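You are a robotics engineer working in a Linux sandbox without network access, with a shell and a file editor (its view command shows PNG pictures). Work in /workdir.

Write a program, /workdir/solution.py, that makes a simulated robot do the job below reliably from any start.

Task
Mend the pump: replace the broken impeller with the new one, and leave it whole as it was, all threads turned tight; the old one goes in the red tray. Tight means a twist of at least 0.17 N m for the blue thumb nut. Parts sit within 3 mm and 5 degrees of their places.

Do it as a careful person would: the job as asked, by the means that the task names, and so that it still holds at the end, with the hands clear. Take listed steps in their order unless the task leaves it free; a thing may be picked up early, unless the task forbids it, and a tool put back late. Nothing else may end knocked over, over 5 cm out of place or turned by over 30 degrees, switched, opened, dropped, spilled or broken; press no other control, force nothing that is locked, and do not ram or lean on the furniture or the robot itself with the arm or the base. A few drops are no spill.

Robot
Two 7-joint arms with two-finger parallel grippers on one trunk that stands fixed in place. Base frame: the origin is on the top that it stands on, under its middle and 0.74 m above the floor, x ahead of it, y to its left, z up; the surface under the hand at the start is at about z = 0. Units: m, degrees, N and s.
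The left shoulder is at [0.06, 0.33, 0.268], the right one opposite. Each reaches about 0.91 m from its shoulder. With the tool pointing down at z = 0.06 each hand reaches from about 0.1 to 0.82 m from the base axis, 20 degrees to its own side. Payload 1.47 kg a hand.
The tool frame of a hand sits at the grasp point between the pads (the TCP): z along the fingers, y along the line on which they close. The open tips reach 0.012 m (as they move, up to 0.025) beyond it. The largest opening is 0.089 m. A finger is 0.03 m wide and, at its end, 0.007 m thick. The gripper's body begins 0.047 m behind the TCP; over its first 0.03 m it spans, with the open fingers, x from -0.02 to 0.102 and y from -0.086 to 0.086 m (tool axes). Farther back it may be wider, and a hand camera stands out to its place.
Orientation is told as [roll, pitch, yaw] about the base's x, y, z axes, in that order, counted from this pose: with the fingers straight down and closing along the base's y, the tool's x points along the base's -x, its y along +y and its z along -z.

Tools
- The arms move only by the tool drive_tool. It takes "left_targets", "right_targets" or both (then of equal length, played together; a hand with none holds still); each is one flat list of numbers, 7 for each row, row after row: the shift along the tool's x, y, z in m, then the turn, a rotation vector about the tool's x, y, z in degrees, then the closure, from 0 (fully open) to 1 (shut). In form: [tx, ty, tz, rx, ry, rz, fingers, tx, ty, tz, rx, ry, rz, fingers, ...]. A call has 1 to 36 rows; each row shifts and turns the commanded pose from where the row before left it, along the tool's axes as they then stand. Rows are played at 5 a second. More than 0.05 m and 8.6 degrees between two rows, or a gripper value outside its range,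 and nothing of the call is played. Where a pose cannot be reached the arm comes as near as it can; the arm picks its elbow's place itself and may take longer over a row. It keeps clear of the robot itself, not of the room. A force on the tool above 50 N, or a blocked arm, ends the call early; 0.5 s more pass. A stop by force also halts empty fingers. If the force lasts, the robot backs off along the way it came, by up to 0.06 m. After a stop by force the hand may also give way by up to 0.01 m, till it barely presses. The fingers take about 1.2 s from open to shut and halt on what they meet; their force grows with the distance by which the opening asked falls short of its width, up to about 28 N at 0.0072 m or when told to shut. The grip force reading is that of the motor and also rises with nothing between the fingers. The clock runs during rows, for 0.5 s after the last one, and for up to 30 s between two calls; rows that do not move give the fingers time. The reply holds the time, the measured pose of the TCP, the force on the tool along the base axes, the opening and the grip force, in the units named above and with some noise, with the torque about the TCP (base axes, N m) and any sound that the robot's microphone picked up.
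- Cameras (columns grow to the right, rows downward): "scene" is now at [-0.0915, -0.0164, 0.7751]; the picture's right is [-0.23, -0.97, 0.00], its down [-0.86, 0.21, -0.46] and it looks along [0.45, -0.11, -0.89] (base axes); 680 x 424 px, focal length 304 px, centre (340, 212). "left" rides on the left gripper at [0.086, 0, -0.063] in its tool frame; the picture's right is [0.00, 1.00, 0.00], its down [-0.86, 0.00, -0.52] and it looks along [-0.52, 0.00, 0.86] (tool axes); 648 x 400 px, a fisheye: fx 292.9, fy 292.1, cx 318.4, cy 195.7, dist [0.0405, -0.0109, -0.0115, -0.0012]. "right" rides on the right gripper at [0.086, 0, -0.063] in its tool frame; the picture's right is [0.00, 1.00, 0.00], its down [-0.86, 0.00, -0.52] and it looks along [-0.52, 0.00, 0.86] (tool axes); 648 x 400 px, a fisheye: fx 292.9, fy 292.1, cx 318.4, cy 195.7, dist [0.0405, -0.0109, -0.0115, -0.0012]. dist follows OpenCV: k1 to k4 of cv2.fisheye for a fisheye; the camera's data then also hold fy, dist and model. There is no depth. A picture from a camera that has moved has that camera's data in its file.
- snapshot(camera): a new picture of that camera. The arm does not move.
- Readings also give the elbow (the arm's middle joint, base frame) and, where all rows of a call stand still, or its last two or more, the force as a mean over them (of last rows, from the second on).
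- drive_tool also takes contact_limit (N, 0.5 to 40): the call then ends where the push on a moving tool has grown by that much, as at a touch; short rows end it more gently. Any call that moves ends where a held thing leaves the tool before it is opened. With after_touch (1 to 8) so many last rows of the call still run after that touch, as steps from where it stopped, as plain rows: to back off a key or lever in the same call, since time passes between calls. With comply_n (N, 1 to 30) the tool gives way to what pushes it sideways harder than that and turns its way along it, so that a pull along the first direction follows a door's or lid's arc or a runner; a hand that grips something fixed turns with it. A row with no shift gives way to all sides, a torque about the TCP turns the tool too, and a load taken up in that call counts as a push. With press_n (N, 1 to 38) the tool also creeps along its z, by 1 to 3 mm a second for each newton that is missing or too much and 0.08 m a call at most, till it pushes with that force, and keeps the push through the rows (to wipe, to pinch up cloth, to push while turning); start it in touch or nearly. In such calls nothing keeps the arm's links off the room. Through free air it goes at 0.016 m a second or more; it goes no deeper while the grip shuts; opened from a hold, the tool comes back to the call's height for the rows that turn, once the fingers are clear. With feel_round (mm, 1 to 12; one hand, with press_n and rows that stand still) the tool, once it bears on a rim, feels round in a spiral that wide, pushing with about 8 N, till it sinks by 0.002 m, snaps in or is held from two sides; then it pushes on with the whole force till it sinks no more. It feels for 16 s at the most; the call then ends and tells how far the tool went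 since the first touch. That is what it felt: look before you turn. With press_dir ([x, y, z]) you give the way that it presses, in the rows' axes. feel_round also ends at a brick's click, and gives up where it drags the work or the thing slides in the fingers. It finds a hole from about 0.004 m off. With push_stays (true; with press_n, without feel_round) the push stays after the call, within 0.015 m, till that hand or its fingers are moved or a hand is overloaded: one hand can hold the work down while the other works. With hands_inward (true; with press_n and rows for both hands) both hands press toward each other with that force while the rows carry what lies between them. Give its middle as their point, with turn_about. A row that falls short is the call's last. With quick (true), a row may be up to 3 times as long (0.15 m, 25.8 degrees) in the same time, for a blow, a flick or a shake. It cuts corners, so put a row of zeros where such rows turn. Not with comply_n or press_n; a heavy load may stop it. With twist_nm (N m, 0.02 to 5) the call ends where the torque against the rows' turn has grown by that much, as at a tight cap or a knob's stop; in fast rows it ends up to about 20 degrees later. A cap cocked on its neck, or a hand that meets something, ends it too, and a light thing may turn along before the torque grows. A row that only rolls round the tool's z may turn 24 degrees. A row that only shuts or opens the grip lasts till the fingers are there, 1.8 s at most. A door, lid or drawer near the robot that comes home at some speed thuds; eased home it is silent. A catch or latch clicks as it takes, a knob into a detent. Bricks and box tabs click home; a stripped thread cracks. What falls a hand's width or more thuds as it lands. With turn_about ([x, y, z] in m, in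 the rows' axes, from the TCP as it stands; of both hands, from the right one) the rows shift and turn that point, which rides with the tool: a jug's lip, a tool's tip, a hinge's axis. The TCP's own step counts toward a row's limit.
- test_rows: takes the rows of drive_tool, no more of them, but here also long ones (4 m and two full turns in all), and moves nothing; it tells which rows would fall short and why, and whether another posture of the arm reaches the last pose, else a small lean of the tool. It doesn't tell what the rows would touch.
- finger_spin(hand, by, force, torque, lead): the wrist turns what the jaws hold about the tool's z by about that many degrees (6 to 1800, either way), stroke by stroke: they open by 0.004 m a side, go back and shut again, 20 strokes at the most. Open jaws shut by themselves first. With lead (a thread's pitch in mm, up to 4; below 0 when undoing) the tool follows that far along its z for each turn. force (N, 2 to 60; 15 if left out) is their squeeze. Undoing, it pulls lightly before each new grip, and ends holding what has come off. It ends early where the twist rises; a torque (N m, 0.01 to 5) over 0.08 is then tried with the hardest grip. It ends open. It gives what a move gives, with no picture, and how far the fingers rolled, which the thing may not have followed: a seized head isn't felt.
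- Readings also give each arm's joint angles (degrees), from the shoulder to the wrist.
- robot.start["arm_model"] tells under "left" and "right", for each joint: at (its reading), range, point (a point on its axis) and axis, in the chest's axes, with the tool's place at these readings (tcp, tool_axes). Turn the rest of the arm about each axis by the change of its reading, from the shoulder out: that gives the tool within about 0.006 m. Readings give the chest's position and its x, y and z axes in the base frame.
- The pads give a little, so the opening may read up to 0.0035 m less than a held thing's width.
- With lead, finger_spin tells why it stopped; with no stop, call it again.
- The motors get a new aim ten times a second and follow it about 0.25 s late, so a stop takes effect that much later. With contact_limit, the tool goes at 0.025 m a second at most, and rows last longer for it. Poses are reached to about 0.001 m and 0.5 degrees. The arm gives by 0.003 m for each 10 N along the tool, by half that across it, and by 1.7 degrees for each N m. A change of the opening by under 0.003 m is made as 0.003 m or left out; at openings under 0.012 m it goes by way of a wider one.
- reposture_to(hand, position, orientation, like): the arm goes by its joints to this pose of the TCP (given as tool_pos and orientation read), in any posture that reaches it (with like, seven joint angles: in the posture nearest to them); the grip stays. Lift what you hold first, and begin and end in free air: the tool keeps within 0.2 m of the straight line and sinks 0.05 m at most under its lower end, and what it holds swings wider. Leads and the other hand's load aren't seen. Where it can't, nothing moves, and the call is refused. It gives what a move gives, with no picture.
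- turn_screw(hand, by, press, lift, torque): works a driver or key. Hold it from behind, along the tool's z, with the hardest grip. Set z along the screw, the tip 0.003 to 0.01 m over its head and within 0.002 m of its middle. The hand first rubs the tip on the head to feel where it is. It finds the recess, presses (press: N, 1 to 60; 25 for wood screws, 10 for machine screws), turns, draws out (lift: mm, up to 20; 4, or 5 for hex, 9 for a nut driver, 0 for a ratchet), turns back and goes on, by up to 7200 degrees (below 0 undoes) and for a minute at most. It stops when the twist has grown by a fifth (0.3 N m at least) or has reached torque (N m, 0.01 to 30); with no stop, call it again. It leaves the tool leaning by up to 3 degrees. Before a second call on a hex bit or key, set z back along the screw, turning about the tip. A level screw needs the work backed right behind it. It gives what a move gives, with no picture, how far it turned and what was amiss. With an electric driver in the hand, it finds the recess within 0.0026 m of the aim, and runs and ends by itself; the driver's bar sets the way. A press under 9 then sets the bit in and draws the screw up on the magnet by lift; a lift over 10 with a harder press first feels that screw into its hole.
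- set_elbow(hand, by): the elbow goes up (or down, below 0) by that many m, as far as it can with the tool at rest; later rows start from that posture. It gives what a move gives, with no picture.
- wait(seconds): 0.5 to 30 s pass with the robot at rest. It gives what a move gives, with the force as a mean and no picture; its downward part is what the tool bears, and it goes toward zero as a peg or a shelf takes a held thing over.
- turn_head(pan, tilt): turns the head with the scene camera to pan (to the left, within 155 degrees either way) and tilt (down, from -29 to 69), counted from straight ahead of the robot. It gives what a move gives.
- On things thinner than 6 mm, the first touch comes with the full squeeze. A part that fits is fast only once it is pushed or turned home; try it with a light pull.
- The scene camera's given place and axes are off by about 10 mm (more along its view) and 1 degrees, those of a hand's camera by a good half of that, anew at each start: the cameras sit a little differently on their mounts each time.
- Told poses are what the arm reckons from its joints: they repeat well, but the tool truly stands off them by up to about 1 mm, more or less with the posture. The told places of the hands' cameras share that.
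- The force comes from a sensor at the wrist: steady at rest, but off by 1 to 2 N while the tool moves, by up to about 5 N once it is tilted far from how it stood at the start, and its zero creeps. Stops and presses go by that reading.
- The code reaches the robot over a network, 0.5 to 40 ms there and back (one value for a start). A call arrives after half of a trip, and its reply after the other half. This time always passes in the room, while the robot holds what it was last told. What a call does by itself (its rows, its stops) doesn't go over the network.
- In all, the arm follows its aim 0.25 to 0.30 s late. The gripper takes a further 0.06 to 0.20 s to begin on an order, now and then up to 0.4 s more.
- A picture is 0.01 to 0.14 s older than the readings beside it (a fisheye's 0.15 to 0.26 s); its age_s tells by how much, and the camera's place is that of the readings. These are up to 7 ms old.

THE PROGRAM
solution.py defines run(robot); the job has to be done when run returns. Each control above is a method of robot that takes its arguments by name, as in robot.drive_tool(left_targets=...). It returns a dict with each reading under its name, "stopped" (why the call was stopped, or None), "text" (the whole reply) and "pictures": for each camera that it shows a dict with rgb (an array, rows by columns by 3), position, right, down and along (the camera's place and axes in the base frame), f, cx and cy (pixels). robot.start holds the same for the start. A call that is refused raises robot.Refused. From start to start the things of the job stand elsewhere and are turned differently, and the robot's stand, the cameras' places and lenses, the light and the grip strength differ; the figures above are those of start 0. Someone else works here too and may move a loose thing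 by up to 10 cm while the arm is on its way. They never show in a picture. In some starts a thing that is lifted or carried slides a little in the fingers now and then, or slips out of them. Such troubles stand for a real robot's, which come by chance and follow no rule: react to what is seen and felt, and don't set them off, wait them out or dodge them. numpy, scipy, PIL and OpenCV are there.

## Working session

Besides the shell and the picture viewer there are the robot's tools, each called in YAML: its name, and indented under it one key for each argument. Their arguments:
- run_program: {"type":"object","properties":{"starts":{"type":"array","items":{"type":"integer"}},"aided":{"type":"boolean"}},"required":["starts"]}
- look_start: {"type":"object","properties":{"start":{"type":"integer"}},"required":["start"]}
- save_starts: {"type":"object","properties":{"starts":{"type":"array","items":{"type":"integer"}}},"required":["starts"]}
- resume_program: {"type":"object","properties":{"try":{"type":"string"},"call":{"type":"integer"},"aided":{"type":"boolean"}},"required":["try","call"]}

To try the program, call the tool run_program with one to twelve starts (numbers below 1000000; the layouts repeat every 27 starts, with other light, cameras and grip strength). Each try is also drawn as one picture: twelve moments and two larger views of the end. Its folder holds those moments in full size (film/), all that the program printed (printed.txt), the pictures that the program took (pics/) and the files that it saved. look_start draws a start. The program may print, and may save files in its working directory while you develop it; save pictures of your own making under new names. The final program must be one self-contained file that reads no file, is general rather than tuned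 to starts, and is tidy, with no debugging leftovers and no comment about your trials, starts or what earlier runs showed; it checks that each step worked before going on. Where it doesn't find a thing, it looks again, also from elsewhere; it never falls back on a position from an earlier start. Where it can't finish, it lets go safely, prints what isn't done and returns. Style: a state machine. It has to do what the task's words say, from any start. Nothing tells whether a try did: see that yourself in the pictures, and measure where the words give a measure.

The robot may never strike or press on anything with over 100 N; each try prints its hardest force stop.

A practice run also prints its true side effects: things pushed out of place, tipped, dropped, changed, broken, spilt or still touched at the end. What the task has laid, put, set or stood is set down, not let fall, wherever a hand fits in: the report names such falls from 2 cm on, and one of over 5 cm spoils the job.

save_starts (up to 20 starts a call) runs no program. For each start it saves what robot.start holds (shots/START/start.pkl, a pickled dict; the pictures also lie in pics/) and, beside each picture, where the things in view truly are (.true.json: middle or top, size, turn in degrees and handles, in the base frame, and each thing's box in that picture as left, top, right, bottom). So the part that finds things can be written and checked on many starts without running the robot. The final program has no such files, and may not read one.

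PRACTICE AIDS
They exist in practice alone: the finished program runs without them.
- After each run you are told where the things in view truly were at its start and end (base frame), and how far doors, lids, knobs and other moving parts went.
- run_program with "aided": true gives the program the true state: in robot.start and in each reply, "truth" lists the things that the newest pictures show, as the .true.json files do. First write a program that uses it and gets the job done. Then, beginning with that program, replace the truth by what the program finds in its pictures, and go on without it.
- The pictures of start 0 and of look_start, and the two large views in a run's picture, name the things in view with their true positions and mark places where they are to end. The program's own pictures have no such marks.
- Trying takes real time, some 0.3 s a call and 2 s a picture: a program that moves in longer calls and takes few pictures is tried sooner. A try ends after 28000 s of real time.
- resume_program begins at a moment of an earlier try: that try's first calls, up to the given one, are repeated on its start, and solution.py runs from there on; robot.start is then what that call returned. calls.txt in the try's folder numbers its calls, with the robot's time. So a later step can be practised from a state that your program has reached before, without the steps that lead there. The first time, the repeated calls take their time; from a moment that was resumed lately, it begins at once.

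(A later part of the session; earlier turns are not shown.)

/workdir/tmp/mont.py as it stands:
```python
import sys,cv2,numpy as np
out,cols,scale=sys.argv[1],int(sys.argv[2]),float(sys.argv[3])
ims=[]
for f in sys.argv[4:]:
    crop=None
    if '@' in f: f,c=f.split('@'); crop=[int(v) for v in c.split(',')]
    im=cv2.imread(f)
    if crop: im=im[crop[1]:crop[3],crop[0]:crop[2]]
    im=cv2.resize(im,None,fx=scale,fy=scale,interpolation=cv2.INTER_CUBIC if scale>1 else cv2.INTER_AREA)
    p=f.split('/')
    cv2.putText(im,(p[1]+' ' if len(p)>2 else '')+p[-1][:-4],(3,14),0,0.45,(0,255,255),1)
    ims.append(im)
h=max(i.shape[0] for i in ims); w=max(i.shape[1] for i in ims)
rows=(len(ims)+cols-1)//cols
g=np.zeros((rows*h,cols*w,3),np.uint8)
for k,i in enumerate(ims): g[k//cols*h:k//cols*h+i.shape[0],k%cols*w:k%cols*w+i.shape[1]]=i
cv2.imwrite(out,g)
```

View /workdir/tmp/a.png

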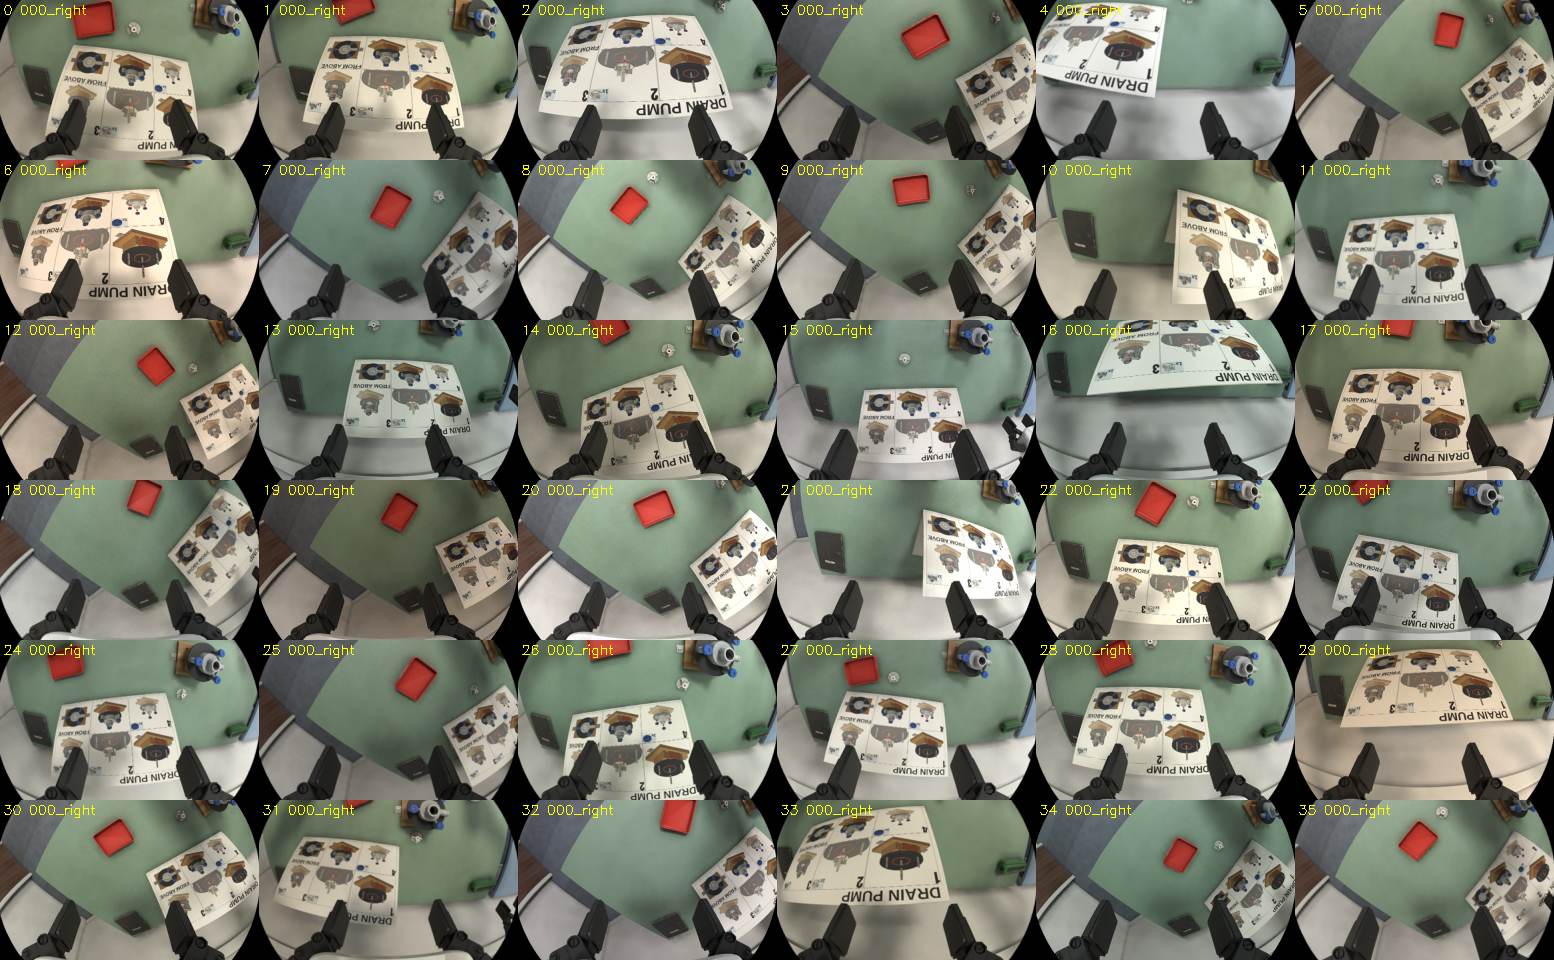

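```bash
mkdir -p /workdir/src && cd /workdir && cat > src/10_geometry.py <<'EOF'
import math

import cv2
import numpy as np
from scipy import ndimage
from scipy.spatial.transform import Rotation

# ---------------------------------------------------------------- geometry

UP = np.array([0.0, 0.0, 1.0])
FINGERS_DOWN = np.diag([1.0, -1.0, -1.0])


def wrap(angle, period=360.0):
    return (angle + period / 2) % period - period / 2


def unit(angle):
    return np.array([math.cos(math.radians(angle)), math.sin(math.radians(angle)), 0.0])


def bearing(vector):
    return math.degrees(math.atan2(vector[1], vector[0]))


def rotation(vector):
    return Rotation.from_rotvec(np.array(vector, float), degrees=True).as_matrix()


def rotation_vector(matrix):
    return Rotation.from_matrix(matrix[:3, :3]).as_rotvec(degrees=True)


def frame(origin=(0, 0, 0), axes=None):
    pose = np.eye(4)
    pose[:3, 3] = origin
    if axes is not None:
        pose[:3, :3] = axes
    return pose


def spin(angle):
    return frame(axes=rotation([0, 0, angle]))


def inverse(pose):
    return frame(-pose[:3, 3] @ pose[:3, :3], pose[:3, :3].T)


def put(pose, points):
    return np.asarray(points, float) @ pose[:3, :3].T + pose[:3, 3]


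def raised(pose, by):
    return frame(by * UP) @ pose


def at_height(pose, z):
    return raised(pose, z - pose[2, 3])


def apart(first, second):
    """Distance between two poses as seen from above."""
    return float(np.linalg.norm(first[:2, 3] - second[:2, 3]))


def tilt(pose):
    return math.degrees(math.acos(np.clip(pose[2, 2], -1, 1)))


def tool_pose(point, heading, lean=(0, 0, 0)):
    """Fingers down and the camera toward `heading`, then leant by a rotation vector."""
    return frame(point, rotation(lean) @ rotation([0, 0, heading]) @ FINGERS_DOWN)


def lean_of(tool):
    axis = np.cross(-UP, tool[:3, 2])
    return axis / max(np.linalg.norm(axis), 1e-9) * (180 - tilt(tool))


def heading_of(tool):
    return bearing(rotation(-lean_of(tool)) @ tool[:3, 0])


class Solid:
    """A box, or a tube about its own z."""

    def __init__(self, pose, half, is_round=False, bore=0.0):
        self.pose, self.half = pose, np.array(half, float)
        self.is_round, self.bore = is_round, bore

    def local(self, points):
        return (points - self.pose[:3, 3]) @ self.pose[:3, :3]

    def distance(self, points):
        q = np.abs(self.local(points))
        if self.is_round:
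            q[:, 0] = q[:, 1] = np.hypot(q[:, 0], q[:, 1])
        over = (q - self.half)[:, int(self.is_round):]
        return np.linalg.norm(np.maximum(over, 0), axis=1) + np.minimum(over.max(axis=1), 0)

    def hides(self, points, eye):
        """Which of the points lie behind this solid as seen from the eye."""
        start = self.local(points)
        ray = self.local(eye) - start + 1e-12
        half = np.maximum(self.half - 0.0003, 1e-4)
        ends = np.stack([(-half - start) / ray, (half - start) / ray])
        enter, leave = ends.min(axis=0).max(axis=1), ends.max(axis=0).min(axis=1)
        if self.is_round:
            a = np.sum(ray[:, :2] ** 2, axis=1)
            b = np.sum(ray[:, :2] * start[:, :2], axis=1)
            root = np.sqrt(np.maximum(b * b - a * (np.sum(start[:, :2] ** 2, axis=1) - half[0] ** 2), 0))
            enter, leave = np.maximum(enter, (-b - root) / a), np.minimum(leave, (-b + root) / a)
        return np.maximum(enter, 0) < np.minimum(leave, 1)

    def edges(self, eye, step):
        """Points on the rims and outlines, with the direction of the edge at each."""
        points, tangents = [], []

        def line(middle, axis):
            count = max(1, round(2 * self.half[axis] / step))
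            along = np.eye(3)[axis]
            points.append(middle + np.outer((2 * np.arange(count) + 1) / count - 1, along * self.half[axis]))
            tangents.append(np.tile(along, (count, 1)))

        if self.is_round:
            for radius in filter(None, (self.half[0], self.bore)):
                angles = np.linspace(0, 2 * np.pi, max(12, round(2 * np.pi * radius / step)), endpoint=False)
                ring = np.stack([np.cos(angles), np.sin(angles), 0 * angles], axis=1)
                for end in (-1, 1):
                    points.append(ring * radius + end * self.half[2] * UP)
                    tangents.append(np.cross(UP, ring))
            seen_from = self.local(eye)
            reach = np.hypot(*seen_from[:2])
            if reach > self.half[0]:
                aside = math.degrees(math.acos(self.half[0] / reach))
                for side in (-1, 1):
                    line(self.half[0] * unit(bearing(seen_from) + side * aside), 2)
        else:
            for axis in range(3):
                for signs in ((-1, -1), (-1, 1), (1, -1), (1, 1)):
                    line(self.half * np.insert(signs, axis, 0), axis)
        return put(self.pose, np.vstack(points)), np.vstack(tangents) @ self.pose[:3, :3].T


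def box(x, y, z, pose=np.eye(4)):
    spans = np.array([x, y, z], float)
    return Solid(pose @ frame(spans.mean(axis=1)), np.ptp(spans, axis=1) / 2)


def tube(radius, z, bore=0.0, pose=np.eye(4)):
    return Solid(pose @ frame(np.mean(z) * UP), (radius, radius, np.ptp(z) / 2), True, bore)


def placed(solids, pose):
    return [Solid(pose @ solid.pose, solid.half, solid.is_round, solid.bore) for solid in solids]


def clearance(solids, points):
    return min(float(solid.distance(points).min()) for solid in solids)

EOF
cat > src/40_hand.py <<'EOF'

# ---------------------------------------------------------------- the arm

SHOULDER = np.array([0.06, -0.33, 0.0])
POSTURE = [60, -10, 0, 135, 0, 55, 0]
WIDEST = 0.089


class Trouble(Exception):
    """A step has not worked out."""


def wrist_angle(tool):
    """The last joint's angle: zero where the camera points away from the shoulder."""
    return wrap(bearing(tool[:3, 3] - SHOULDER) - heading_of(tool))


def leg(start, end, step=0.045, turn=8.0, roll=None):
    """Poses along a straight line, rolling the way that keeps the wrist within its range."""
    if roll is None:
        swing = wrap(bearing(end[:3, 3] - SHOULDER) - bearing(start[:3, 3] - SHOULDER))
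        roll = swing + wrist_angle(start) - wrist_angle(end)
    shift, lean = end[:3, 3] - start[:3, 3], lean_of(end) - lean_of(start)
    count = math.ceil(max(np.linalg.norm(shift) / step, (abs(roll) + np.linalg.norm(lean)) / turn, 1))
    return [tool_pose(start[:3, 3] + share * shift, heading_of(start) + share * roll, lean_of(start) + share * lean)
            for share in np.arange(1, count + 1) / count]


class Hand:
    """One arm, with the pose and the opening that it was last told."""

    def __init__(self, robot, side):
        self.robot, self.side, self.reply = robot, side, robot.start
        self.aim, self.opening = self.pose, WIDEST

    def read(self, name):
        return self.reply[f"{self.side}_{name}"]

    @property
    def pose(self):
        axes = Rotation.from_euler("xyz", self.read("orientation"), degrees=True).as_matrix()
        return tool_pose(self.read("tool_pos"), 180, rotation_vector(axes))

    @property
    def gap(self):
        return self.read("finger_gap")

    def rows(self, poses, openings):
        numbers = []
        for before, pose, opening in zip([self.aim] + poses, poses, openings):
            step = inverse(before) @ pose
            numbers += [*step[:3, 3], *rotation_vector(step), np.clip(1 - opening / WIDEST, 0, 1)]
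        return {f"{self.side}_targets": [round(float(number), 7) for number in numbers]}

    def play(self, poses, opening=None, **options):
        """Drives through the poses; returns why it stopped early, if it did."""
        openings = np.broadcast_to(self.opening if opening is None else opening, len(poses))
        for first in range(0, len(poses), 36):
            batch = slice(first, first + 36)
            self.reply = self.robot.drive_tool(**self.rows(poses[batch], openings[batch]), **options)
            self.aim, self.opening = poses[batch][-1], float(openings[batch][-1])
            stopped = self.reply["stopped"]
            miss = inverse(self.aim) @ self.pose
            short = np.linalg.norm(miss[:3, 3]) > 0.008 or np.linalg.norm(rotation_vector(miss)) > 4
            if stopped or short or "press_n" in options:
                self.aim = self.pose
            if stopped:
                return stopped
            if short and "press_n" not in options:
                raise Trouble("the arm falls short of its aim")
        return None

    def path(self, goals, **pace):
        poses = [self.aim]
        for goal in goals:
            poses += leg(poses[-1], goal, **pace)
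        return poses[1:]

    def move(self, *goals, opening=None):
        stopped = self.play(self.path(goals), opening)
        if stopped:
            raise Trouble(stopped)

    def reaches(self, *goals):
        poses = self.path(goals, step=0.15, turn=45)
        text = self.robot.test_rows(**self.rows(poses, [self.opening] * len(poses)))["text"]
        return "every row is in reach" in text

    def call(self, name, **arguments):
        """One of the robot's own controls that moves this hand."""
        self.reply = getattr(self.robot, name)(hand=self.side, **arguments)
        self.aim = self.pose
        return self.reply["stopped"] or ""

    def reposture(self, goal):
        angles = Rotation.from_matrix(goal[:3, :3] @ tool_pose((0, 0, 0), 180)[:3, :3].T).as_euler("xyz", degrees=True)
        self.call("reposture_to", position=goal[:3, 3].tolist(), orientation=angles.tolist(),
                  like=POSTURE[:6] + [wrist_angle(goal)])

EOF
cat > body.py <<'EOF'
import pickle
def run(robot):
    left, hand = Hand(robot, 'left'), Hand(robot, 'right')
    log = []
    def look(tag):
        r = robot.snapshot(camera='right')
        log.append(dict(tag=tag, pic=r['pictures']['right'], tool=hand.pose, gap=hand.gap, truth=r.get('truth'), j=hand.read('joint angles')))
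    def show(tag):
        print(tag, hand.reply['time'], hand.read('tool_pos'), np.round(hand.read('joint angles')).astype(int).tolist(), round(wrist_angle(hand.pose)))
    up = at_height(left.aim, max(left.aim[2, 3], 0.38))
    goal = tool_pose((0.27, 0.56, 0.38), 180)
    left.play(leg(left.aim, up, roll=0) + leg(up, goal, roll=0))
    print('left', left.read('tool_pos'), left.read('joint angles'))
    up = at_height(hand.aim, max(hand.aim[2, 3], 0.40))
    hand.play(leg(hand.aim, up, roll=0))
    hand.reposture(tool_pose((0.36, -0.33, 0.40), 0))
    show('posture')
    for x, y, h in [(0.36, -0.38, 0), (0.36, -0.12, 0), (0.34, 0.12, 20), (0.27, 0.14, 180), (0.27, -0.1, 170), (0.29, -0.38, -140)]:
        hand.move(tool_pose((x, y, 0.36), h))
        look('survey')
    show('survey')
    th = {}
    for e in log:
        t = e['truth']; t = t['things'] if isinstance(t, dict) else t
        for o in t:
            if 'centre' in o: th[o['name']] = o
    hs = th['pump housing']; yaw = hs['yaw']
    c = np.array(hs['centre']) + 0.003 * unit(yaw)
    rad = bearing(c - SHOULDER)
    hand.move(tool_pose((c[0], c[1], 0.36), rad - 120))
    bad = []
    for k, w in enumerate([135, 90, 45, 0, -45, -90, -135]):
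        g = tool_pose((c[0], c[1], 0.175 if k % 2 == 0 else 0.215), rad - w)
        if hand.reaches(g):
            hand.move(g); look('calib')
        else:
            bad.append(w)
    show('calib')
    print('bad', bad, c, yaw)
    hand.move(at_height(hand.aim, 0.3))
    pickle.dump(log, open('log.pkl', 'wb'))
EOF
cat src/10_geometry.py src/40_hand.py body.py > solution.py && python3 -c "
import solution as s, numpy as np
T=s.tool_pose((0.3,0,0.2),170,(10,5,0)); print(s.lean_of(T), s.heading_of(T)); print(s.tool_pose((0,0,0),180).round(2))"
```

```text
[10.  5. -0.] 170.0
[[-1.  0.  0.  0.]
 [ 0.  1.  0.  0.]
 [ 0.  0. -1.  0.]
 [ 0.  0.  0.  1.]]
```

run_program:
  starts: [0,2,3,4,6,7,10,15,16,19,21,29]
  aided: true

```text
start 0: the program ran to its end; ended at 48 s after 39 calls; force stops 0; side effects: none; picture: runs/015_start0/film.png
truly, at the start (base frame, m): new impeller middle [0.352, -0.229, 0.012], turned -42.0 degrees; pump housing middle [0.26, 0.053, 0.103], turned -90.0 degrees; blue thumb nut middle [0.26, -0.003, 0.113], turned -90.0 degrees; blue thumb nut middle [0.303, 0.081, 0.113], turned -90.0 degrees; blue thumb nut middle [0.217, 0.08, 0.113], turned -90.0 degrees; broken impeller middle [0.26, 0.05, 0.086], turned -90.0 degrees; red tray inside top [0.317, -0.353, 0.004], turned -84.0 degrees; pump leaflet middle [0.526, -0.242, 0.133], turned -98.0 degrees; red tray middle [0.317, -0.353, 0.013], turned -84.0 degrees
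truly, at the end (base frame, m): new impeller middle [0.352, -0.229, 0.012], turned -42.0 degrees; pump housing middle [0.26, 0.053, 0.103], turned -90.0 degrees; blue thumb nut middle [0.26, -0.003, 0.113], turned -90.0 degrees; blue thumb nut middle [0.303, 0.081, 0.113], turned -90.0 degrees; blue thumb nut middle [0.217, 0.08, 0.113], turned -90.0 degrees; broken impeller middle [0.26, 0.05, 0.086], turned -90.0 degrees; red tray inside top [0.317, -0.353, 0.004], turned -84.0 degrees; pump leaflet middle [0.526, -0.242, 0.133], turned -98.0 degrees
left [0.2701, 0.5605, 0.3791] [60.0, -76.7, -37.9, 113.4, -48.7, 127.7, -165.2]
posture 7.9 [0.3603, -0.3299, 0.3998] [22, -34, -14, 118, -8, 95, 9] 0
survey 30.3 [0.2895, -0.3808, 0.3599] [-79, -63, 31, 130, 28, 107, 85] 128
calib 46.9 [0.2587, 0.0483, 0.1731] [9, -6, 52, 131, 6, 54, -140] -135
bad [] [0.26  0.05  0.103] -90.0

start 2: the program ran to its end; ended at 47 s after 39 calls; force stops 0; side effects: none; picture: runs/015_start2/film.png
truly, at the start (base frame, m): new impeller middle [0.256, 0.027, 0.012], turned -135.0 degrees; pump housing middle [0.16, 0.003, 0.103], turned -90.0 degrees; blue thumb nut middle [0.16, -0.053, 0.113], turned -90.0 degrees; blue thumb nut middle [0.203, 0.03, 0.113], turned -90.0 degrees; blue thumb nut middle [0.117, 0.03, 0.113], turned -90.0 degrees; broken impeller middle [0.16, 0.0, 0.086], turned -90.0 degrees; red tray inside top [0.055, -0.185, 0.004], turned -106.0 degrees; pump leaflet middle [0.416, -0.275, 0.133], turned -87.0 degrees; pencil case middle [0.486, 0.425, 0.03], turned -83.0 degrees
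truly, at the end (base frame, m): new impeller middle [0.256, 0.027, 0.012], turned -135.0 degrees; pump housing middle [0.16, 0.003, 0.103], turned -90.0 degrees; blue thumb nut middle [0.16, -0.053, 0.113], turned -90.0 degrees; blue thumb nut middle [0.203, 0.03, 0.113], turned -90.0 degrees; blue thumb nut middle [0.117, 0.03, 0.113], turned -90.0 degrees; broken impeller middle [0.16, 0.0, 0.086], turned -90.0 degrees; red tray inside top [0.055, -0.185, 0.004], turned -106.0 degrees; red tray middle [0.055, -0.185, 0.013], turned -106.0 degrees; pump leaflet middle [0.416, -0.275, 0.133], turned -87.0 degrees; pencil case middle [0.486, 0.425, 0.03], turned -83.0 degrees
left [0.2705, 0.5594, 0.3799] [58.9, -75.6, -38.1, 113.8, -48.3, 126.7, -165.8]
posture 8.2 [0.3602, -0.3303, 0.3997] [21, -34, -14, 118, -8, 95, 9] 0
survey 28.6 [0.2897, -0.3802, 0.3606] [-80, -64, 31, 130, 29, 108, 84] 128
calib 46.1 [0.1593, 0.001, 0.1748] [16, -34, 53, 144, 31, 62, -160] -135
bad [] [0.16  0.    0.103] -90.0

start 3: the program ran to its end; ended at 49 s after 39 calls; force stops 1, the hardest at 51 N; side effects: none; picture: runs/015_start3/film.png
truly, at the start (base frame, m): new impeller middle [0.261, -0.184, 0.012], turned -11.0 degrees; pump housing middle [0.147, -0.062, 0.103], turned -45.0 degrees; blue thumb nut middle [0.186, -0.101, 0.113], turned -45.0 degrees; blue thumb nut middle [0.158, -0.011, 0.113], turned -45.0 degrees; blue thumb nut middle [0.096, -0.073, 0.113], turned -45.0 degrees; broken impeller middle [0.148, -0.064, 0.086], turned -45.0 degrees; red tray inside top [0.36, -0.446, 0.004], turned -58.0 degrees; pump leaflet middle [0.487, -0.081, 0.133], turned -56.0 degrees; red tray middle [0.36, -0.446, 0.013], turned -58.0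 degrees
truly, at the end (base frame, m): new impeller middle [0.261, -0.184, 0.012], turned -11.0 degrees; pump housing middle [0.147, -0.062, 0.103], turned -45.0 degrees; blue thumb nut middle [0.186, -0.101, 0.113], turned -45.0 degrees; blue thumb nut middle [0.158, -0.011, 0.113], turned -45.0 degrees; blue thumb nut middle [0.096, -0.073, 0.113], turned -45.0 degrees; broken impeller middle [0.148, -0.064, 0.086], turned -45.0 degrees; red tray inside top [0.36, -0.446, 0.004], turned -58.0 degrees; pump leaflet middle [0.487, -0.081, 0.133], turned -56.0 degrees; pencil case middle [0.079, 0.468, 0.03], turned -38.0 degrees
left [0.3268, 0.3627, 0.3817] [28.0, -43.6, -19.0, 125.3, -15.6, 96.3, -168.6]
posture 7.2 [0.36, -0.3299, 0.3996] [22, -34, -14, 118, -8, 95, 9] 0
survey 30.4 [0.2897, -0.38, 0.3605] [-79, -63, 31, 130, 28, 108, 85] 128
calib 47.9 [0.1485, -0.0648, 0.1755] [26, -47, 42, 155, 32, 67, -162] -135
bad [] [ 0.14912132 -0.06412132  0.103     ] -45.0

start 4: the program ran to its end; ended at 46 s after 39 calls; force stops 0; side effects: none; picture: runs/015_start4/film.png
truly, at the start (base frame, m): new impeller middle [0.315, 0.089, 0.012], turned -99.0 degrees; pump housing middle [0.21, 0.103, 0.103], turned -90.0 degrees; blue thumb nut middle [0.21, 0.047, 0.113], turned -90.0 degrees; blue thumb nut middle [0.253, 0.13, 0.113], turned -90.0 degrees; blue thumb nut middle [0.167, 0.13, 0.113], turned -90.0 degrees; red tray inside top [0.125, -0.139, 0.004], turned 19.0 degrees; pump leaflet middle [0.415, -0.201, 0.133], turned -99.0 degrees
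truly, at the end (base frame, m): new impeller middle [0.315, 0.089, 0.012], turned -99.0 degrees; pump housing middle [0.21, 0.103, 0.103], turned -90.0 degrees; blue thumb nut middle [0.21, 0.047, 0.113], turned -90.0 degrees; blue thumb nut middle [0.253, 0.13, 0.113], turned -90.0 degrees; blue thumb nut middle [0.167, 0.13, 0.113], turned -90.0 degrees; broken impeller middle [0.21, 0.1, 0.086], turned -90.0 degrees; red tray inside top [0.125, -0.139, 0.004], turned 19.0 degrees; red tray middle [0.125, -0.139, 0.013], turned 19.0 degrees; pump leaflet middle [0.415, -0.201, 0.133], turned -99.0 degrees; pencil case middle [0.536, 0.525, 0.03], turned -83.0 degrees
left [0.2709, 0.5593, 0.3808] [59.3, -75.6, -38.0, 113.5, -48.4, 127.0, -165.8]
posture 7.4 [0.3601, -0.3297, 0.3997] [22, -34, -14, 118, -8, 95, 9] 0
survey 29.1 [0.2893, -0.3813, 0.3605] [-80, -64, 31, 130, 28, 108, 85] 128
calib 45.1 [0.2114, 0.0982, 0.1727] [-14, 22, 90, 124, -26, 59, -115] -135
bad [] [0.21  0.1   0.103] -90.0

start 6: the program ran to its end; ended at 50 s after 39 calls; force stops 0; side effects: none; picture: runs/015_start6/film.png
truly, at the start (base frame, m): new impeller middle [0.122, 0.14, 0.012], turned 32.0 degrees; pump housing middle [0.21, 0.103, 0.103], turned -90.0 degrees; blue thumb nut middle [0.21, 0.047, 0.113], turned -90.0 degrees; blue thumb nut middle [0.253, 0.13, 0.113], turned -90.0 degrees; blue thumb nut middle [0.167, 0.13, 0.113], turned -90.0 degrees; broken impeller middle [0.21, 0.1, 0.086], turned -90.0 degrees; red tray inside top [0.205, -0.203, 0.004], turned -168.0 degrees; pump leaflet middle [0.462, -0.132, 0.133], turned -86.0 degrees; red tray middle [0.205, -0.203, 0.013], turned -168.0 degrees
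truly, at the end (base frame, m): new impeller middle [0.122, 0.14, 0.012], turned 32.0 degrees; pump housing middle [0.21, 0.103, 0.103], turned -90.0 degrees; blue thumb nut middle [0.21, 0.047, 0.113], turned -90.0 degrees; blue thumb nut middle [0.253, 0.13, 0.113], turned -90.0 degrees; blue thumb nut middle [0.167, 0.13, 0.113], turned -90.0 degrees; broken impeller middle [0.21, 0.1, 0.086], turned -90.0 degrees; red tray inside top [0.205, -0.203, 0.004], turned -168.0 degrees; pump leaflet middle [0.462, -0.132, 0.133], turned -86.0 degrees; red tray middle [0.205, -0.203, 0.013], turned -168.0 degrees; pencil case middle [0.536, 0.525, 0.03], turned -83.0 degrees
left [0.2706, 0.559, 0.3811] [59.7, -76.1, -37.8, 113.4, -48.5, 127.5, -165.5]
posture 7.7 [0.3602, -0.3305, 0.3999] [22, -34, -14, 118, -8, 95, 9] 0
survey 29.6 [0.289, -0.3799, 0.3603] [-79, -63, 30, 130, 28, 108, 85] 128
calib 48.8 [0.2106, 0.1007, 0.1758] [0, 3, 71, 125, -3, 54, -132] -135
bad [] [0.21  0.1   0.103] -90.0

start 7: the program ran to its end; ended at 47 s after 39 calls; force stops 1, the hardest at 69 N; side effects: none; picture: runs/015_start7/film.png
truly, at the start (base frame, m): new impeller middle [0.355, -0.254, 0.012], turned 81.0 degrees; pump housing middle [0.147, -0.062, 0.103], turned -45.0 degrees; blue thumb nut middle [0.186, -0.101, 0.113], turned -45.0 degrees; blue thumb nut middle [0.158, -0.011, 0.113], turned -45.0 degrees; blue thumb nut middle [0.096, -0.073, 0.113], turned -45.0 degrees; broken impeller middle [0.148, -0.064, 0.086], turned -45.0 degrees; red tray inside top [0.403, -0.424, 0.004], turned -27.0 degrees; pump leaflet middle [0.538, -0.084, 0.133], turned -27.0 degrees; red tray middle [0.403, -0.424, 0.013], turned -27.0 degrees
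truly, at the end (base frame, m): new impeller middle [0.355, -0.254, 0.012], turned 81.0 degrees; pump housing middle [0.147, -0.062, 0.103], turned -45.0 degrees; blue thumb nut middle [0.186, -0.101, 0.113], turned -45.0 degrees; blue thumb nut middle [0.158, -0.011, 0.113], turned -45.0 degrees; blue thumb nut middle [0.096, -0.073, 0.113], turned -45.0 degrees; broken impeller middle [0.148, -0.064, 0.086], turned -45.0 degrees; red tray inside top [0.403, -0.424, 0.004], turned -27.0 degrees; pencil case middle [0.079, 0.468, 0.03], turned -38.0 degrees; pump leaflet middle [0.538, -0.084, 0.133], turned -27.0 degrees
left [0.2903, 0.4004, 0.3814] [42.0, -57.0, -26.2, 127.4, -26.0, 105.4, -161.4]
posture 7.7 [0.3599, -0.3298, 0.4003] [22, -34, -14, 118, -8, 95, 9] 0
survey 29.2 [0.29, -0.3806, 0.36] [-79, -63, 30, 130, 28, 107, 85] 128
calib 46.2 [0.1493, -0.0639, 0.1748] [26, -47, 42, 155, 32, 67, -163] -135
bad [] [ 0.14912132 -0.06412132  0.103     ] -45.0

start 10: the program ran to its end; ended at 47 s after 39 calls; force stops 0; side effects: none; picture: runs/015_start10/film.png
truly, at the start (base frame, m): new impeller middle [0.143, -0.219, 0.012], turned 12.0 degrees; pump housing middle [0.21, -0.047, 0.103], turned -90.0 degrees; blue thumb nut middle [0.21, -0.103, 0.113], turned -90.0 degrees; blue thumb nut middle [0.253, -0.02, 0.113], turned -90.0 degrees; blue thumb nut middle [0.167, -0.02, 0.113], turned -90.0 degrees; broken impeller middle [0.21, -0.05, 0.086], turned -90.0 degrees; red tray inside top [0.023, -0.156, 0.004], turned -87.0 degrees; pump leaflet middle [0.506, -0.205, 0.133], turned -101.0 degrees
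truly, at the end (base frame, m): new impeller middle [0.143, -0.219, 0.012], turned 12.0 degrees; pump housing middle [0.21, -0.047, 0.103], turned -90.0 degrees; blue thumb nut middle [0.21, -0.103, 0.113], turned -90.0 degrees; blue thumb nut middle [0.253, -0.02, 0.113], turned -90.0 degrees; blue thumb nut middle [0.167, -0.02, 0.113], turned -90.0 degrees; broken impeller middle [0.21, -0.05, 0.086], turned -90.0 degrees; red tray inside top [0.023, -0.156, 0.004], turned -87.0 degrees; red tray middle [0.023, -0.156, 0.013], turned -87.0 degrees; pump leaflet middle [0.506, -0.205, 0.133], turned -101.0 degrees
left [0.2707, 0.5589, 0.3801] [54.5, -72.5, -39.4, 114.5, -46.3, 122.9, -169.1]
posture 8.9 [0.36, -0.3297, 0.4004] [22, -34, -14, 118, -8, 95, 9] 0
survey 30.7 [0.2897, -0.3804, 0.3593] [-79, -63, 30, 130, 28, 107, 85] 128
calib 46.0 [0.2098, -0.0501, 0.1758] [23, -33, 37, 150, 23, 59, -154] -135
bad [] [ 0.21  -0.05   0.103] -90.0

start 15: the program ran to its end; ended at 47 s after 39 calls; force stops 0; side effects: none; picture: runs/015_start15/film.png
truly, at the start (base frame, m): new impeller middle [0.322, -0.245, 0.012], turned 176.0 degrees; pump housing middle [0.21, 0.003, 0.103], turned -90.0 degrees; blue thumb nut middle [0.21, -0.053, 0.113], turned -90.0 degrees; blue thumb nut middle [0.253, 0.03, 0.113], turned -90.0 degrees; blue thumb nut middle [0.167, 0.03, 0.113], turned -90.0 degrees; broken impeller middle [0.21, 0.0, 0.086], turned -90.0 degrees; red tray inside top [0.083, -0.184, 0.004], turned -93.0 degrees; pump leaflet middle [0.548, -0.215, 0.133], turned -88.0 degrees
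truly, at the end (base frame, m): new impeller middle [0.322, -0.245, 0.012], turned 176.0 degrees; pump housing middle [0.21, 0.003, 0.103], turned -90.0 degrees; blue thumb nut middle [0.21, -0.053, 0.113], turned -90.0 degrees; blue thumb nut middle [0.253, 0.03, 0.113], turned -90.0 degrees; blue thumb nut middle [0.167, 0.03, 0.113], turned -90.0 degrees; broken impeller middle [0.21, 0.0, 0.086], turned -90.0 degrees; red tray inside top [0.083, -0.184, 0.004], turned -93.0 degrees; red tray middle [0.083, -0.184, 0.013], turned -93.0 degrees; pump leaflet middle [0.548, -0.215, 0.133], turned -88.0 degrees
left [0.2707, 0.5595, 0.3814] [59.8, -76.0, -37.8, 113.3, -48.6, 127.5, -165.4]
posture 8.6 [0.3598, -0.3304, 0.3998] [22, -34, -14, 118, -8, 95, 9] 0
survey 30.6 [0.2898, -0.3803, 0.3598] [-79, -63, 30, 130, 29, 107, 85] 128
calib 46.3 [0.2104, 0.0009, 0.1752] [15, -25, 48, 142, 22, 57, -153] -135
bad [] [0.21  0.    0.103] -90.0

start 16: the program ran to its end; ended at 45 s after 39 calls; force stops 0; side effects: none; picture: runs/015_start16/film.png
truly, at the start (base frame, m): new impeller middle [0.141, -0.047, 0.012], turned -70.0 degrees; pump housing middle [0.21, 0.103, 0.103], turned -90.0 degrees; blue thumb nut middle [0.21, 0.047, 0.113], turned -90.0 degrees; blue thumb nut middle [0.253, 0.13, 0.113], turned -90.0 degrees; blue thumb nut middle [0.167, 0.13, 0.113], turned -90.0 degrees; broken impeller middle [0.21, 0.1, 0.086], turned -90.0 degrees; red tray inside top [0.195, -0.191, 0.004], turned 156.0 degrees; pump leaflet middle [0.447, -0.033, 0.133], turned -85.0 degrees
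truly, at the end (base frame, m): new impeller middle [0.141, -0.047, 0.012], turned -70.0 degrees; pump housing middle [0.21, 0.103, 0.103], turned -90.0 degrees; blue thumb nut middle [0.21, 0.047, 0.113], turned -90.0 degrees; blue thumb nut middle [0.253, 0.13, 0.113], turned -90.0 degrees; blue thumb nut middle [0.167, 0.13, 0.113], turned -90.0 degrees; broken impeller middle [0.21, 0.1, 0.086], turned -90.0 degrees; red tray inside top [0.195, -0.191, 0.004], turned 156.0 degrees; pump leaflet middle [0.447, -0.033, 0.133], turned -85.0 degrees; red tray middle [0.195, -0.191, 0.013], turned 156.0 degrees; pencil case middle [0.536, 0.525, 0.03], turned -83.0 degrees
left [0.2704, 0.5595, 0.3809] [60.3, -76.4, -37.6, 113.4, -48.8, 127.9, -165.0]
posture 7.5 [0.3601, -0.3299, 0.3998] [22, -34, -14, 118, -8, 95, 9] 0
survey 28.8 [0.289, -0.3805, 0.3604] [-79, -63, 30, 130, 28, 107, 85] 128
calib 44.2 [0.2108, 0.0997, 0.1746] [-1, 2, 72, 125, -2, 54, -133] -135
bad [] [0.21  0.1   0.103] -90.0

start 19: the program ran to its end; ended at 47 s after 39 calls; force stops 1, the hardest at 66 N; side effects: none; picture: runs/015_start19/film.png
truly, at the start (base frame, m): new impeller middle [0.201, -0.352, 0.012], turned -32.0 degrees; pump housing middle [0.147, -0.062, 0.103], turned -45.0 degrees; blue thumb nut middle [0.186, -0.101, 0.113], turned -45.0 degrees; blue thumb nut middle [0.158, -0.011, 0.113], turned -45.0 degrees; blue thumb nut middle [0.096, -0.073, 0.113], turned -45.0 degrees; broken impeller middle [0.148, -0.064, 0.086], turned -45.0 degrees; red tray inside top [0.367, -0.46, 0.004], turned -29.0 degrees; pump leaflet middle [0.506, -0.056, 0.133], turned -62.0 degrees; red tray middle [0.367, -0.46, 0.013], turned -29.0 degrees
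truly, at the end (base frame, m): new impeller middle [0.201, -0.352, 0.012], turned -32.0 degrees; pump housing middle [0.147, -0.062, 0.103], turned -45.0 degrees; blue thumb nut middle [0.186, -0.101, 0.113], turned -45.0 degrees; blue thumb nut middle [0.158, -0.011, 0.113], turned -45.0 degrees; blue thumb nut middle [0.096, -0.073, 0.113], turned -45.0 degrees; broken impeller middle [0.148, -0.064, 0.086], turned -45.0 degrees; red tray inside top [0.367, -0.46, 0.004], turned -29.0 degrees; pump leaflet middle [0.506, -0.056, 0.133], turned -62.0 degrees; pencil case middle [0.079, 0.468, 0.03], turned -38.0 degrees
left [0.2746, 0.4155, 0.3873] [45.9, -61.3, -27.1, 126.2, -28.6, 110.7, -159.3]
posture 7.3 [0.3601, -0.33, 0.3995] [22, -34, -14, 118, -8, 95, 9] 0
survey 29.2 [0.2891, -0.3802, 0.3607] [-79, -63, 30, 130, 28, 108, 85] 128
calib 45.5 [0.1488, -0.0637, 0.1753] [26, -47, 42, 155, 32, 67, -162] -135
bad [] [ 0.14912132 -0.06412132  0.103     ] -45.0

start 21: the program ran to its end; ended at 47 s after 39 calls; force stops 0; side effects: none; picture: runs/015_start21/film.png
truly, at the start (base frame, m): new impeller middle [0.116, -0.073, 0.012], turned -103.0 degrees; pump housing middle [0.21, -0.047, 0.103], turned -90.0 degrees; blue thumb nut middle [0.21, -0.103, 0.113], turned -90.0 degrees; blue thumb nut middle [0.253, -0.02, 0.113], turned -90.0 degrees; blue thumb nut middle [0.167, -0.02, 0.113], turned -90.0 degrees; red tray inside top [0.177, -0.367, 0.004], turned 82.0 degrees; pump leaflet middle [0.484, -0.17, 0.133], turned -100.0 degrees; red tray middle [0.177, -0.367, 0.013], turned 82.0 degrees
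truly, at the end (base frame, m): new impeller middle [0.116, -0.073, 0.012], turned -103.0 degrees; pump housing middle [0.21, -0.047, 0.103], turned -90.0 degrees; blue thumb nut middle [0.21, -0.103, 0.113], turned -90.0 degrees; blue thumb nut middle [0.253, -0.02, 0.113], turned -90.0 degrees; blue thumb nut middle [0.167, -0.02, 0.113], turned -90.0 degrees; broken impeller middle [0.21, -0.05, 0.086], turned -90.0 degrees; red tray inside top [0.177, -0.367, 0.004], turned 82.0 degrees; pump leaflet middle [0.484, -0.17, 0.133], turned -100.0 degrees; red tray middle [0.177, -0.367, 0.013], turned 82.0 degrees
left [0.2703, 0.5594, 0.3816] [55.1, -72.7, -39.2, 114.0, -46.5, 123.7, -168.8]
posture 8.7 [0.3596, -0.3297, 0.3993] [22, -34, -14, 118, -8, 95, 9] 0
survey 30.3 [0.2899, -0.3807, 0.3609] [-79, -63, 31, 130, 28, 107, 85] 128
calib 45.7 [0.2107, -0.0499, 0.1753] [22, -33, 38, 150, 22, 60, -154] -135
bad [] [ 0.21  -0.05   0.103] -90.0

start 29: the program ran to its end; ended at 47 s after 39 calls; force stops 0; side effects: none; picture: runs/015_start29/film.png
truly, at the start (base frame, m): new impeller middle [0.256, 0.027, 0.012], turned -135.0 degrees; pump housing middle [0.16, 0.003, 0.103], turned -90.0 degrees; blue thumb nut middle [0.16, -0.053, 0.113], turned -90.0 degrees; blue thumb nut middle [0.203, 0.03, 0.113], turned -90.0 degrees; blue thumb nut middle [0.117, 0.03, 0.113], turned -90.0 degrees; broken impeller middle [0.16, 0.0, 0.086], turned -90.0 degrees; red tray inside top [0.055, -0.185, 0.004], turned -106.0 degrees; pump leaflet middle [0.416, -0.275, 0.133], turned -87.0 degrees
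truly, at the end (base frame, m): new impeller middle [0.256, 0.027, 0.012], turned -135.0 degrees; pump housing middle [0.16, 0.003, 0.103], turned -90.0 degrees; blue thumb nut middle [0.16, -0.053, 0.113], turned -90.0 degrees; blue thumb nut middle [0.203, 0.03, 0.113], turned -90.0 degrees; blue thumb nut middle [0.117, 0.03, 0.113], turned -90.0 degrees; broken impeller middle [0.16, 0.0, 0.086], turned -90.0 degrees; red tray inside top [0.055, -0.185, 0.004], turned -106.0 degrees; red tray middle [0.055, -0.185, 0.013], turned -106.0 degrees; pump leaflet middle [0.416, -0.275, 0.133], turned -87.0 degrees; pencil case middle [0.486, 0.425, 0.03], turned -83.0 degrees
left [0.2713, 0.5593, 0.3806] [60.9, -77.1, -37.3, 113.5, -49.2, 128.3, -164.3]
posture 8.0 [0.3601, -0.3301, 0.3998] [22, -34, -14, 118, -8, 95, 9] 0
survey 29.8 [0.2893, -0.3801, 0.3602] [-80, -64, 31, 130, 29, 108, 85] 128
calib 46.0 [0.1606, 0.0005, 0.1755] [17, -34, 52, 145, 31, 61, -160] -135
bad [] [0.16  0.    0.103] -90.0
```

```bash
cd /workdir && ls runs/015_start7/film runs/015_start7; head -5 runs/015_start7/calls.txt | cut -c1-400; python3 tmp/mont.py tmp/a.png 2 1.0 shots/7/pics/000_scene.png shots/7/pics/000_left.png shots/3/pics/000_scene.png shots/3/pics/000_left.png
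```

```text
runs/015_start7:
calls.txt
film
film.png
log.pkl
pics
printed.txt
solution.py

runs/015_start7/film:
00_0s.png
01_8s.png
02_8s.png
03_13s.png
04_18s.png
05_28s.png
06_28s.png
07_33s.png
08_39s.png
09_44s.png
10_44s.png
11_47s.png
1 3.3 s drive_tool
2 4.2 s drive_tool
3 7.7 s reposture_to
4 8.6 s drive_tool
5 8.6 s snapshot
```

View /workdir/runs/015_start7/film.png

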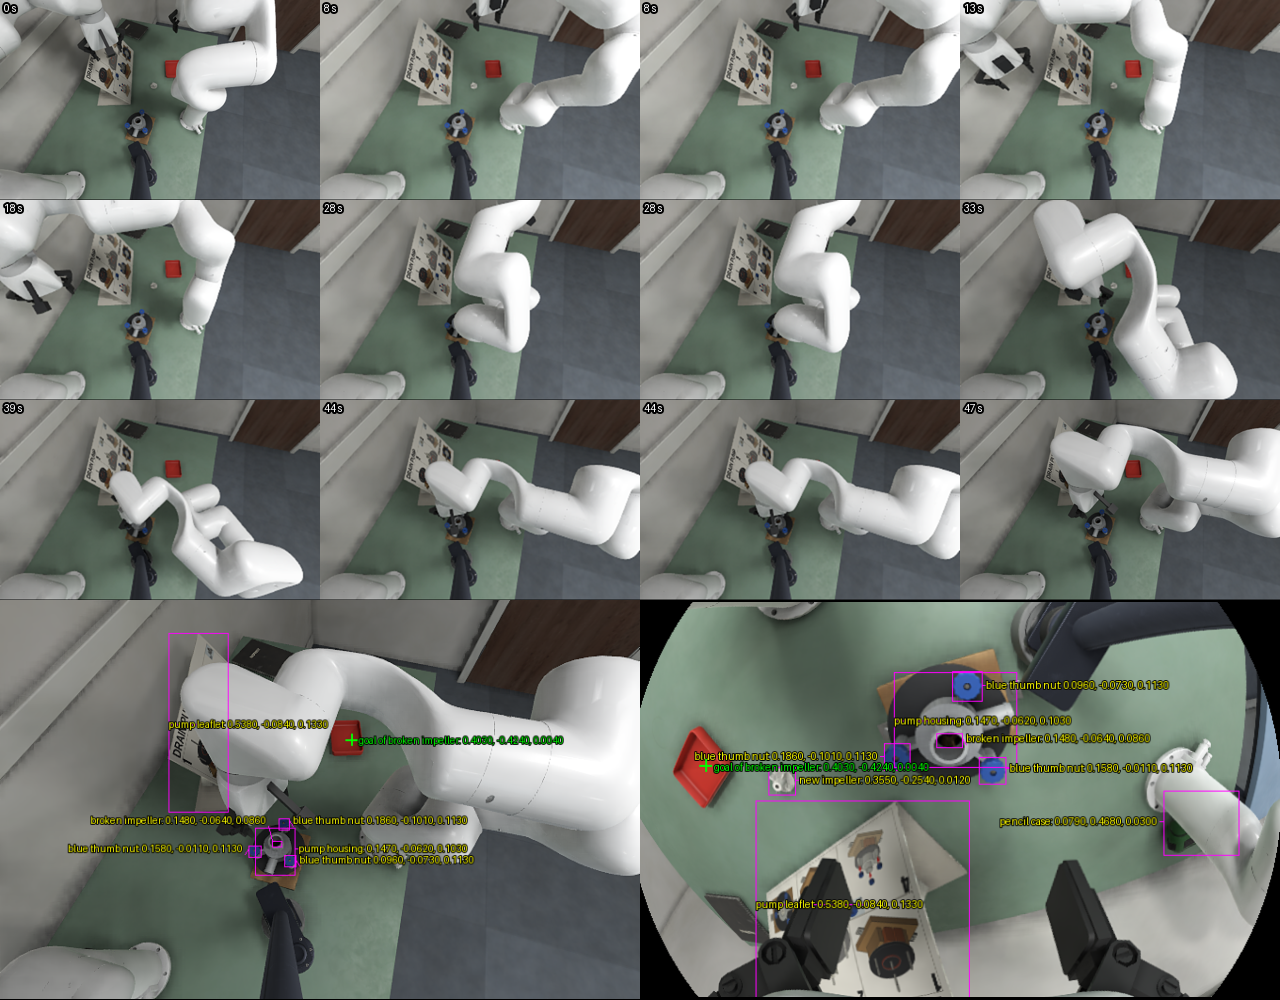

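```bash
cd /workdir
python3 -c "
import pickle, numpy as np, solution as s
for st in [0,7]:
  for e in pickle.load(open(f'runs/015_start{st}/log.pkl','rb')):
    p=e['pic']; C=s.frame(p['position'],np.array([p['right'],p['down'],p['along']]).T)
    M=s.inverse(e['tool'])@C
    print(e['tag'], e['tool'][:3,3], np.round(e['j']).astype(int), round(s.wrist_angle(e['tool'])), (M[:3,3]*1000).round(1), s.rotation_vector(M).round(2))
"
python3 tmp/mont.py tmp/a.png 3 0.8 $(ls runs/015_start7/pics/*_right.png | sed -n 2,7p) $(ls runs/015_start10/pics/*_right.png | sed -n 2,7p)
```

```text
survey [ 0.3598 -0.3806  0.3598] [ 19 -36 -19 125 -11  89   3] -10 [ 88.   -1.  -63.4] [-24.46 -24.36  87.62]
survey [ 0.3591 -0.121   0.3597] [ 29 -22   5 117   2  85  33] 35 [ 87.7  -0.7 -63. ] [-24.53 -24.41  87.6 ]
survey [0.3378 0.1191 0.3583] [41 12 21 82 -4 88 41] 38 [ 88.2   0.2 -63.5] [-24.49 -24.42  87.63]
survey [0.2685 0.1393 0.3584] [  34    9   36   86   -5   86 -110] -114 [ 84.5   0.9 -63.2] [-24.31 -24.4   87.54]
survey [ 0.2694 -0.1011  0.359 ] [  28  -34   14  125    8   88 -131] -123 [ 85.    1.4 -63. ] [-24.31 -24.49  87.54]
survey [ 0.2895 -0.3808  0.3599] [-79 -63  31 130  28 107  85] 128 [ 84.5  -0.5 -63.2] [-24.28 -24.33  87.54]
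calib [0.259  0.0476 0.1727] [-31 -50  79 127  51  75  96] 135 [ 85.8  -1.9 -63.4] [-24.36 -24.27  87.59]
calib [0.2584 0.048  0.2139] [-25 -40  74 124  40  73  58] 90 [ 87.3  -2.  -63.1] [-24.49 -24.4   87.56]
calib [0.2588 0.0482 0.1734] [-24 -29  80 129  32  61  20] 45 [ 88.2  -0.3 -63.2] [-24.51 -24.42  87.61]
calib [0.2593 0.0484 0.2141] [-12 -22  68 126  22  64 -18] 0 [ 87.5   1.  -63. ] [-24.49 -24.47  87.57]
calib [0.2587 0.0485 0.173 ] [ -6 -10  66 131  11  54 -54] -45 [ 86.6   1.8 -63.4] [-24.42 -24.54  87.55]
calib [0.259  0.0483 0.214 ] [   3  -13   56  127   12   61 -100] -90 [ 85.3   1.4 -63.2] [-24.29 -24.5   87.57]
calib [0.2587 0.0483 0.1731] [   9   -6   52  131    6   54 -140] -135 [ 84.1   0.1 -63. ] [-24.32 -24.38  87.62]
survey [ 0.3595 -0.38    0.3591] [ 19 -36 -19 125 -11  89   3] -9 [ 85.6   1.1 -63. ] [-24.23 -24.24  87.62]
survey [ 0.3608 -0.1214  0.3597] [ 29 -22   5 117   2  85  33] 35 [ 85.5   1.1 -63.3] [-24.3  -24.18  87.56]
survey [0.3406 0.1193 0.3601] [40 12 21 81 -4 88 41] 38 [ 85.2   0.8 -63.2] [-24.3  -24.15  87.54]
survey [0.2705 0.1401 0.3601] [  34   10   36   86   -6   87 -110] -114 [ 86.8  -1.1 -62.9] [-24.56 -24.49  87.53]
survey [ 0.2703 -0.1005  0.3596] [  27  -33   14  124    8   88 -131] -123 [ 86.9  -1.2 -63.5] [-24.55 -24.57  87.49]
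survey [ 0.29   -0.3806  0.36  ] [-79 -63  30 130  28 107  85] 128 [ 87.3  -0.2 -63.1] [-24.39 -24.66  87.5 ]
calib [ 0.1494 -0.0635  0.1749] [-18 -98  57 149  65 114  74] 135 [ 87.    1.1 -63.4] [-24.18 -24.43  87.55]
calib [ 0.1494 -0.0637  0.2155] [-14 -87  52 145  56 108  32] 90 [ 86.    1.3 -63.4] [-24.27 -24.3   87.58]
calib [ 0.1493 -0.0641  0.1752] [ -6 -81  58 151  58  97  -8] 45 [ 85.1   0.8 -63. ] [-24.34 -24.22  87.61]
calib [ 0.149  -0.0639  0.2158] [ -1 -71  51 147  48  93 -47] 0 [ 85.1  -0.1 -63. ] [-24.5  -24.15  87.58]
calib [ 0.1494 -0.0639  0.175 ] [  8 -62  54 153  47  80 -87] -45 [ 85.7  -0.9 -62.9] [-24.55 -24.39  87.63]
calib [ 0.149  -0.0638  0.2156] [  16  -55   44  150   36   79 -124] -90 [ 86.3  -1.  -63.5] [-24.52 -24.48  87.55]
calib [ 0.1493 -0.0639  0.1748] [  26  -47   42  155   32   67 -163] -135 [ 87.1  -0.6 -63.2] [-24.48 -24.56  87.48]
```

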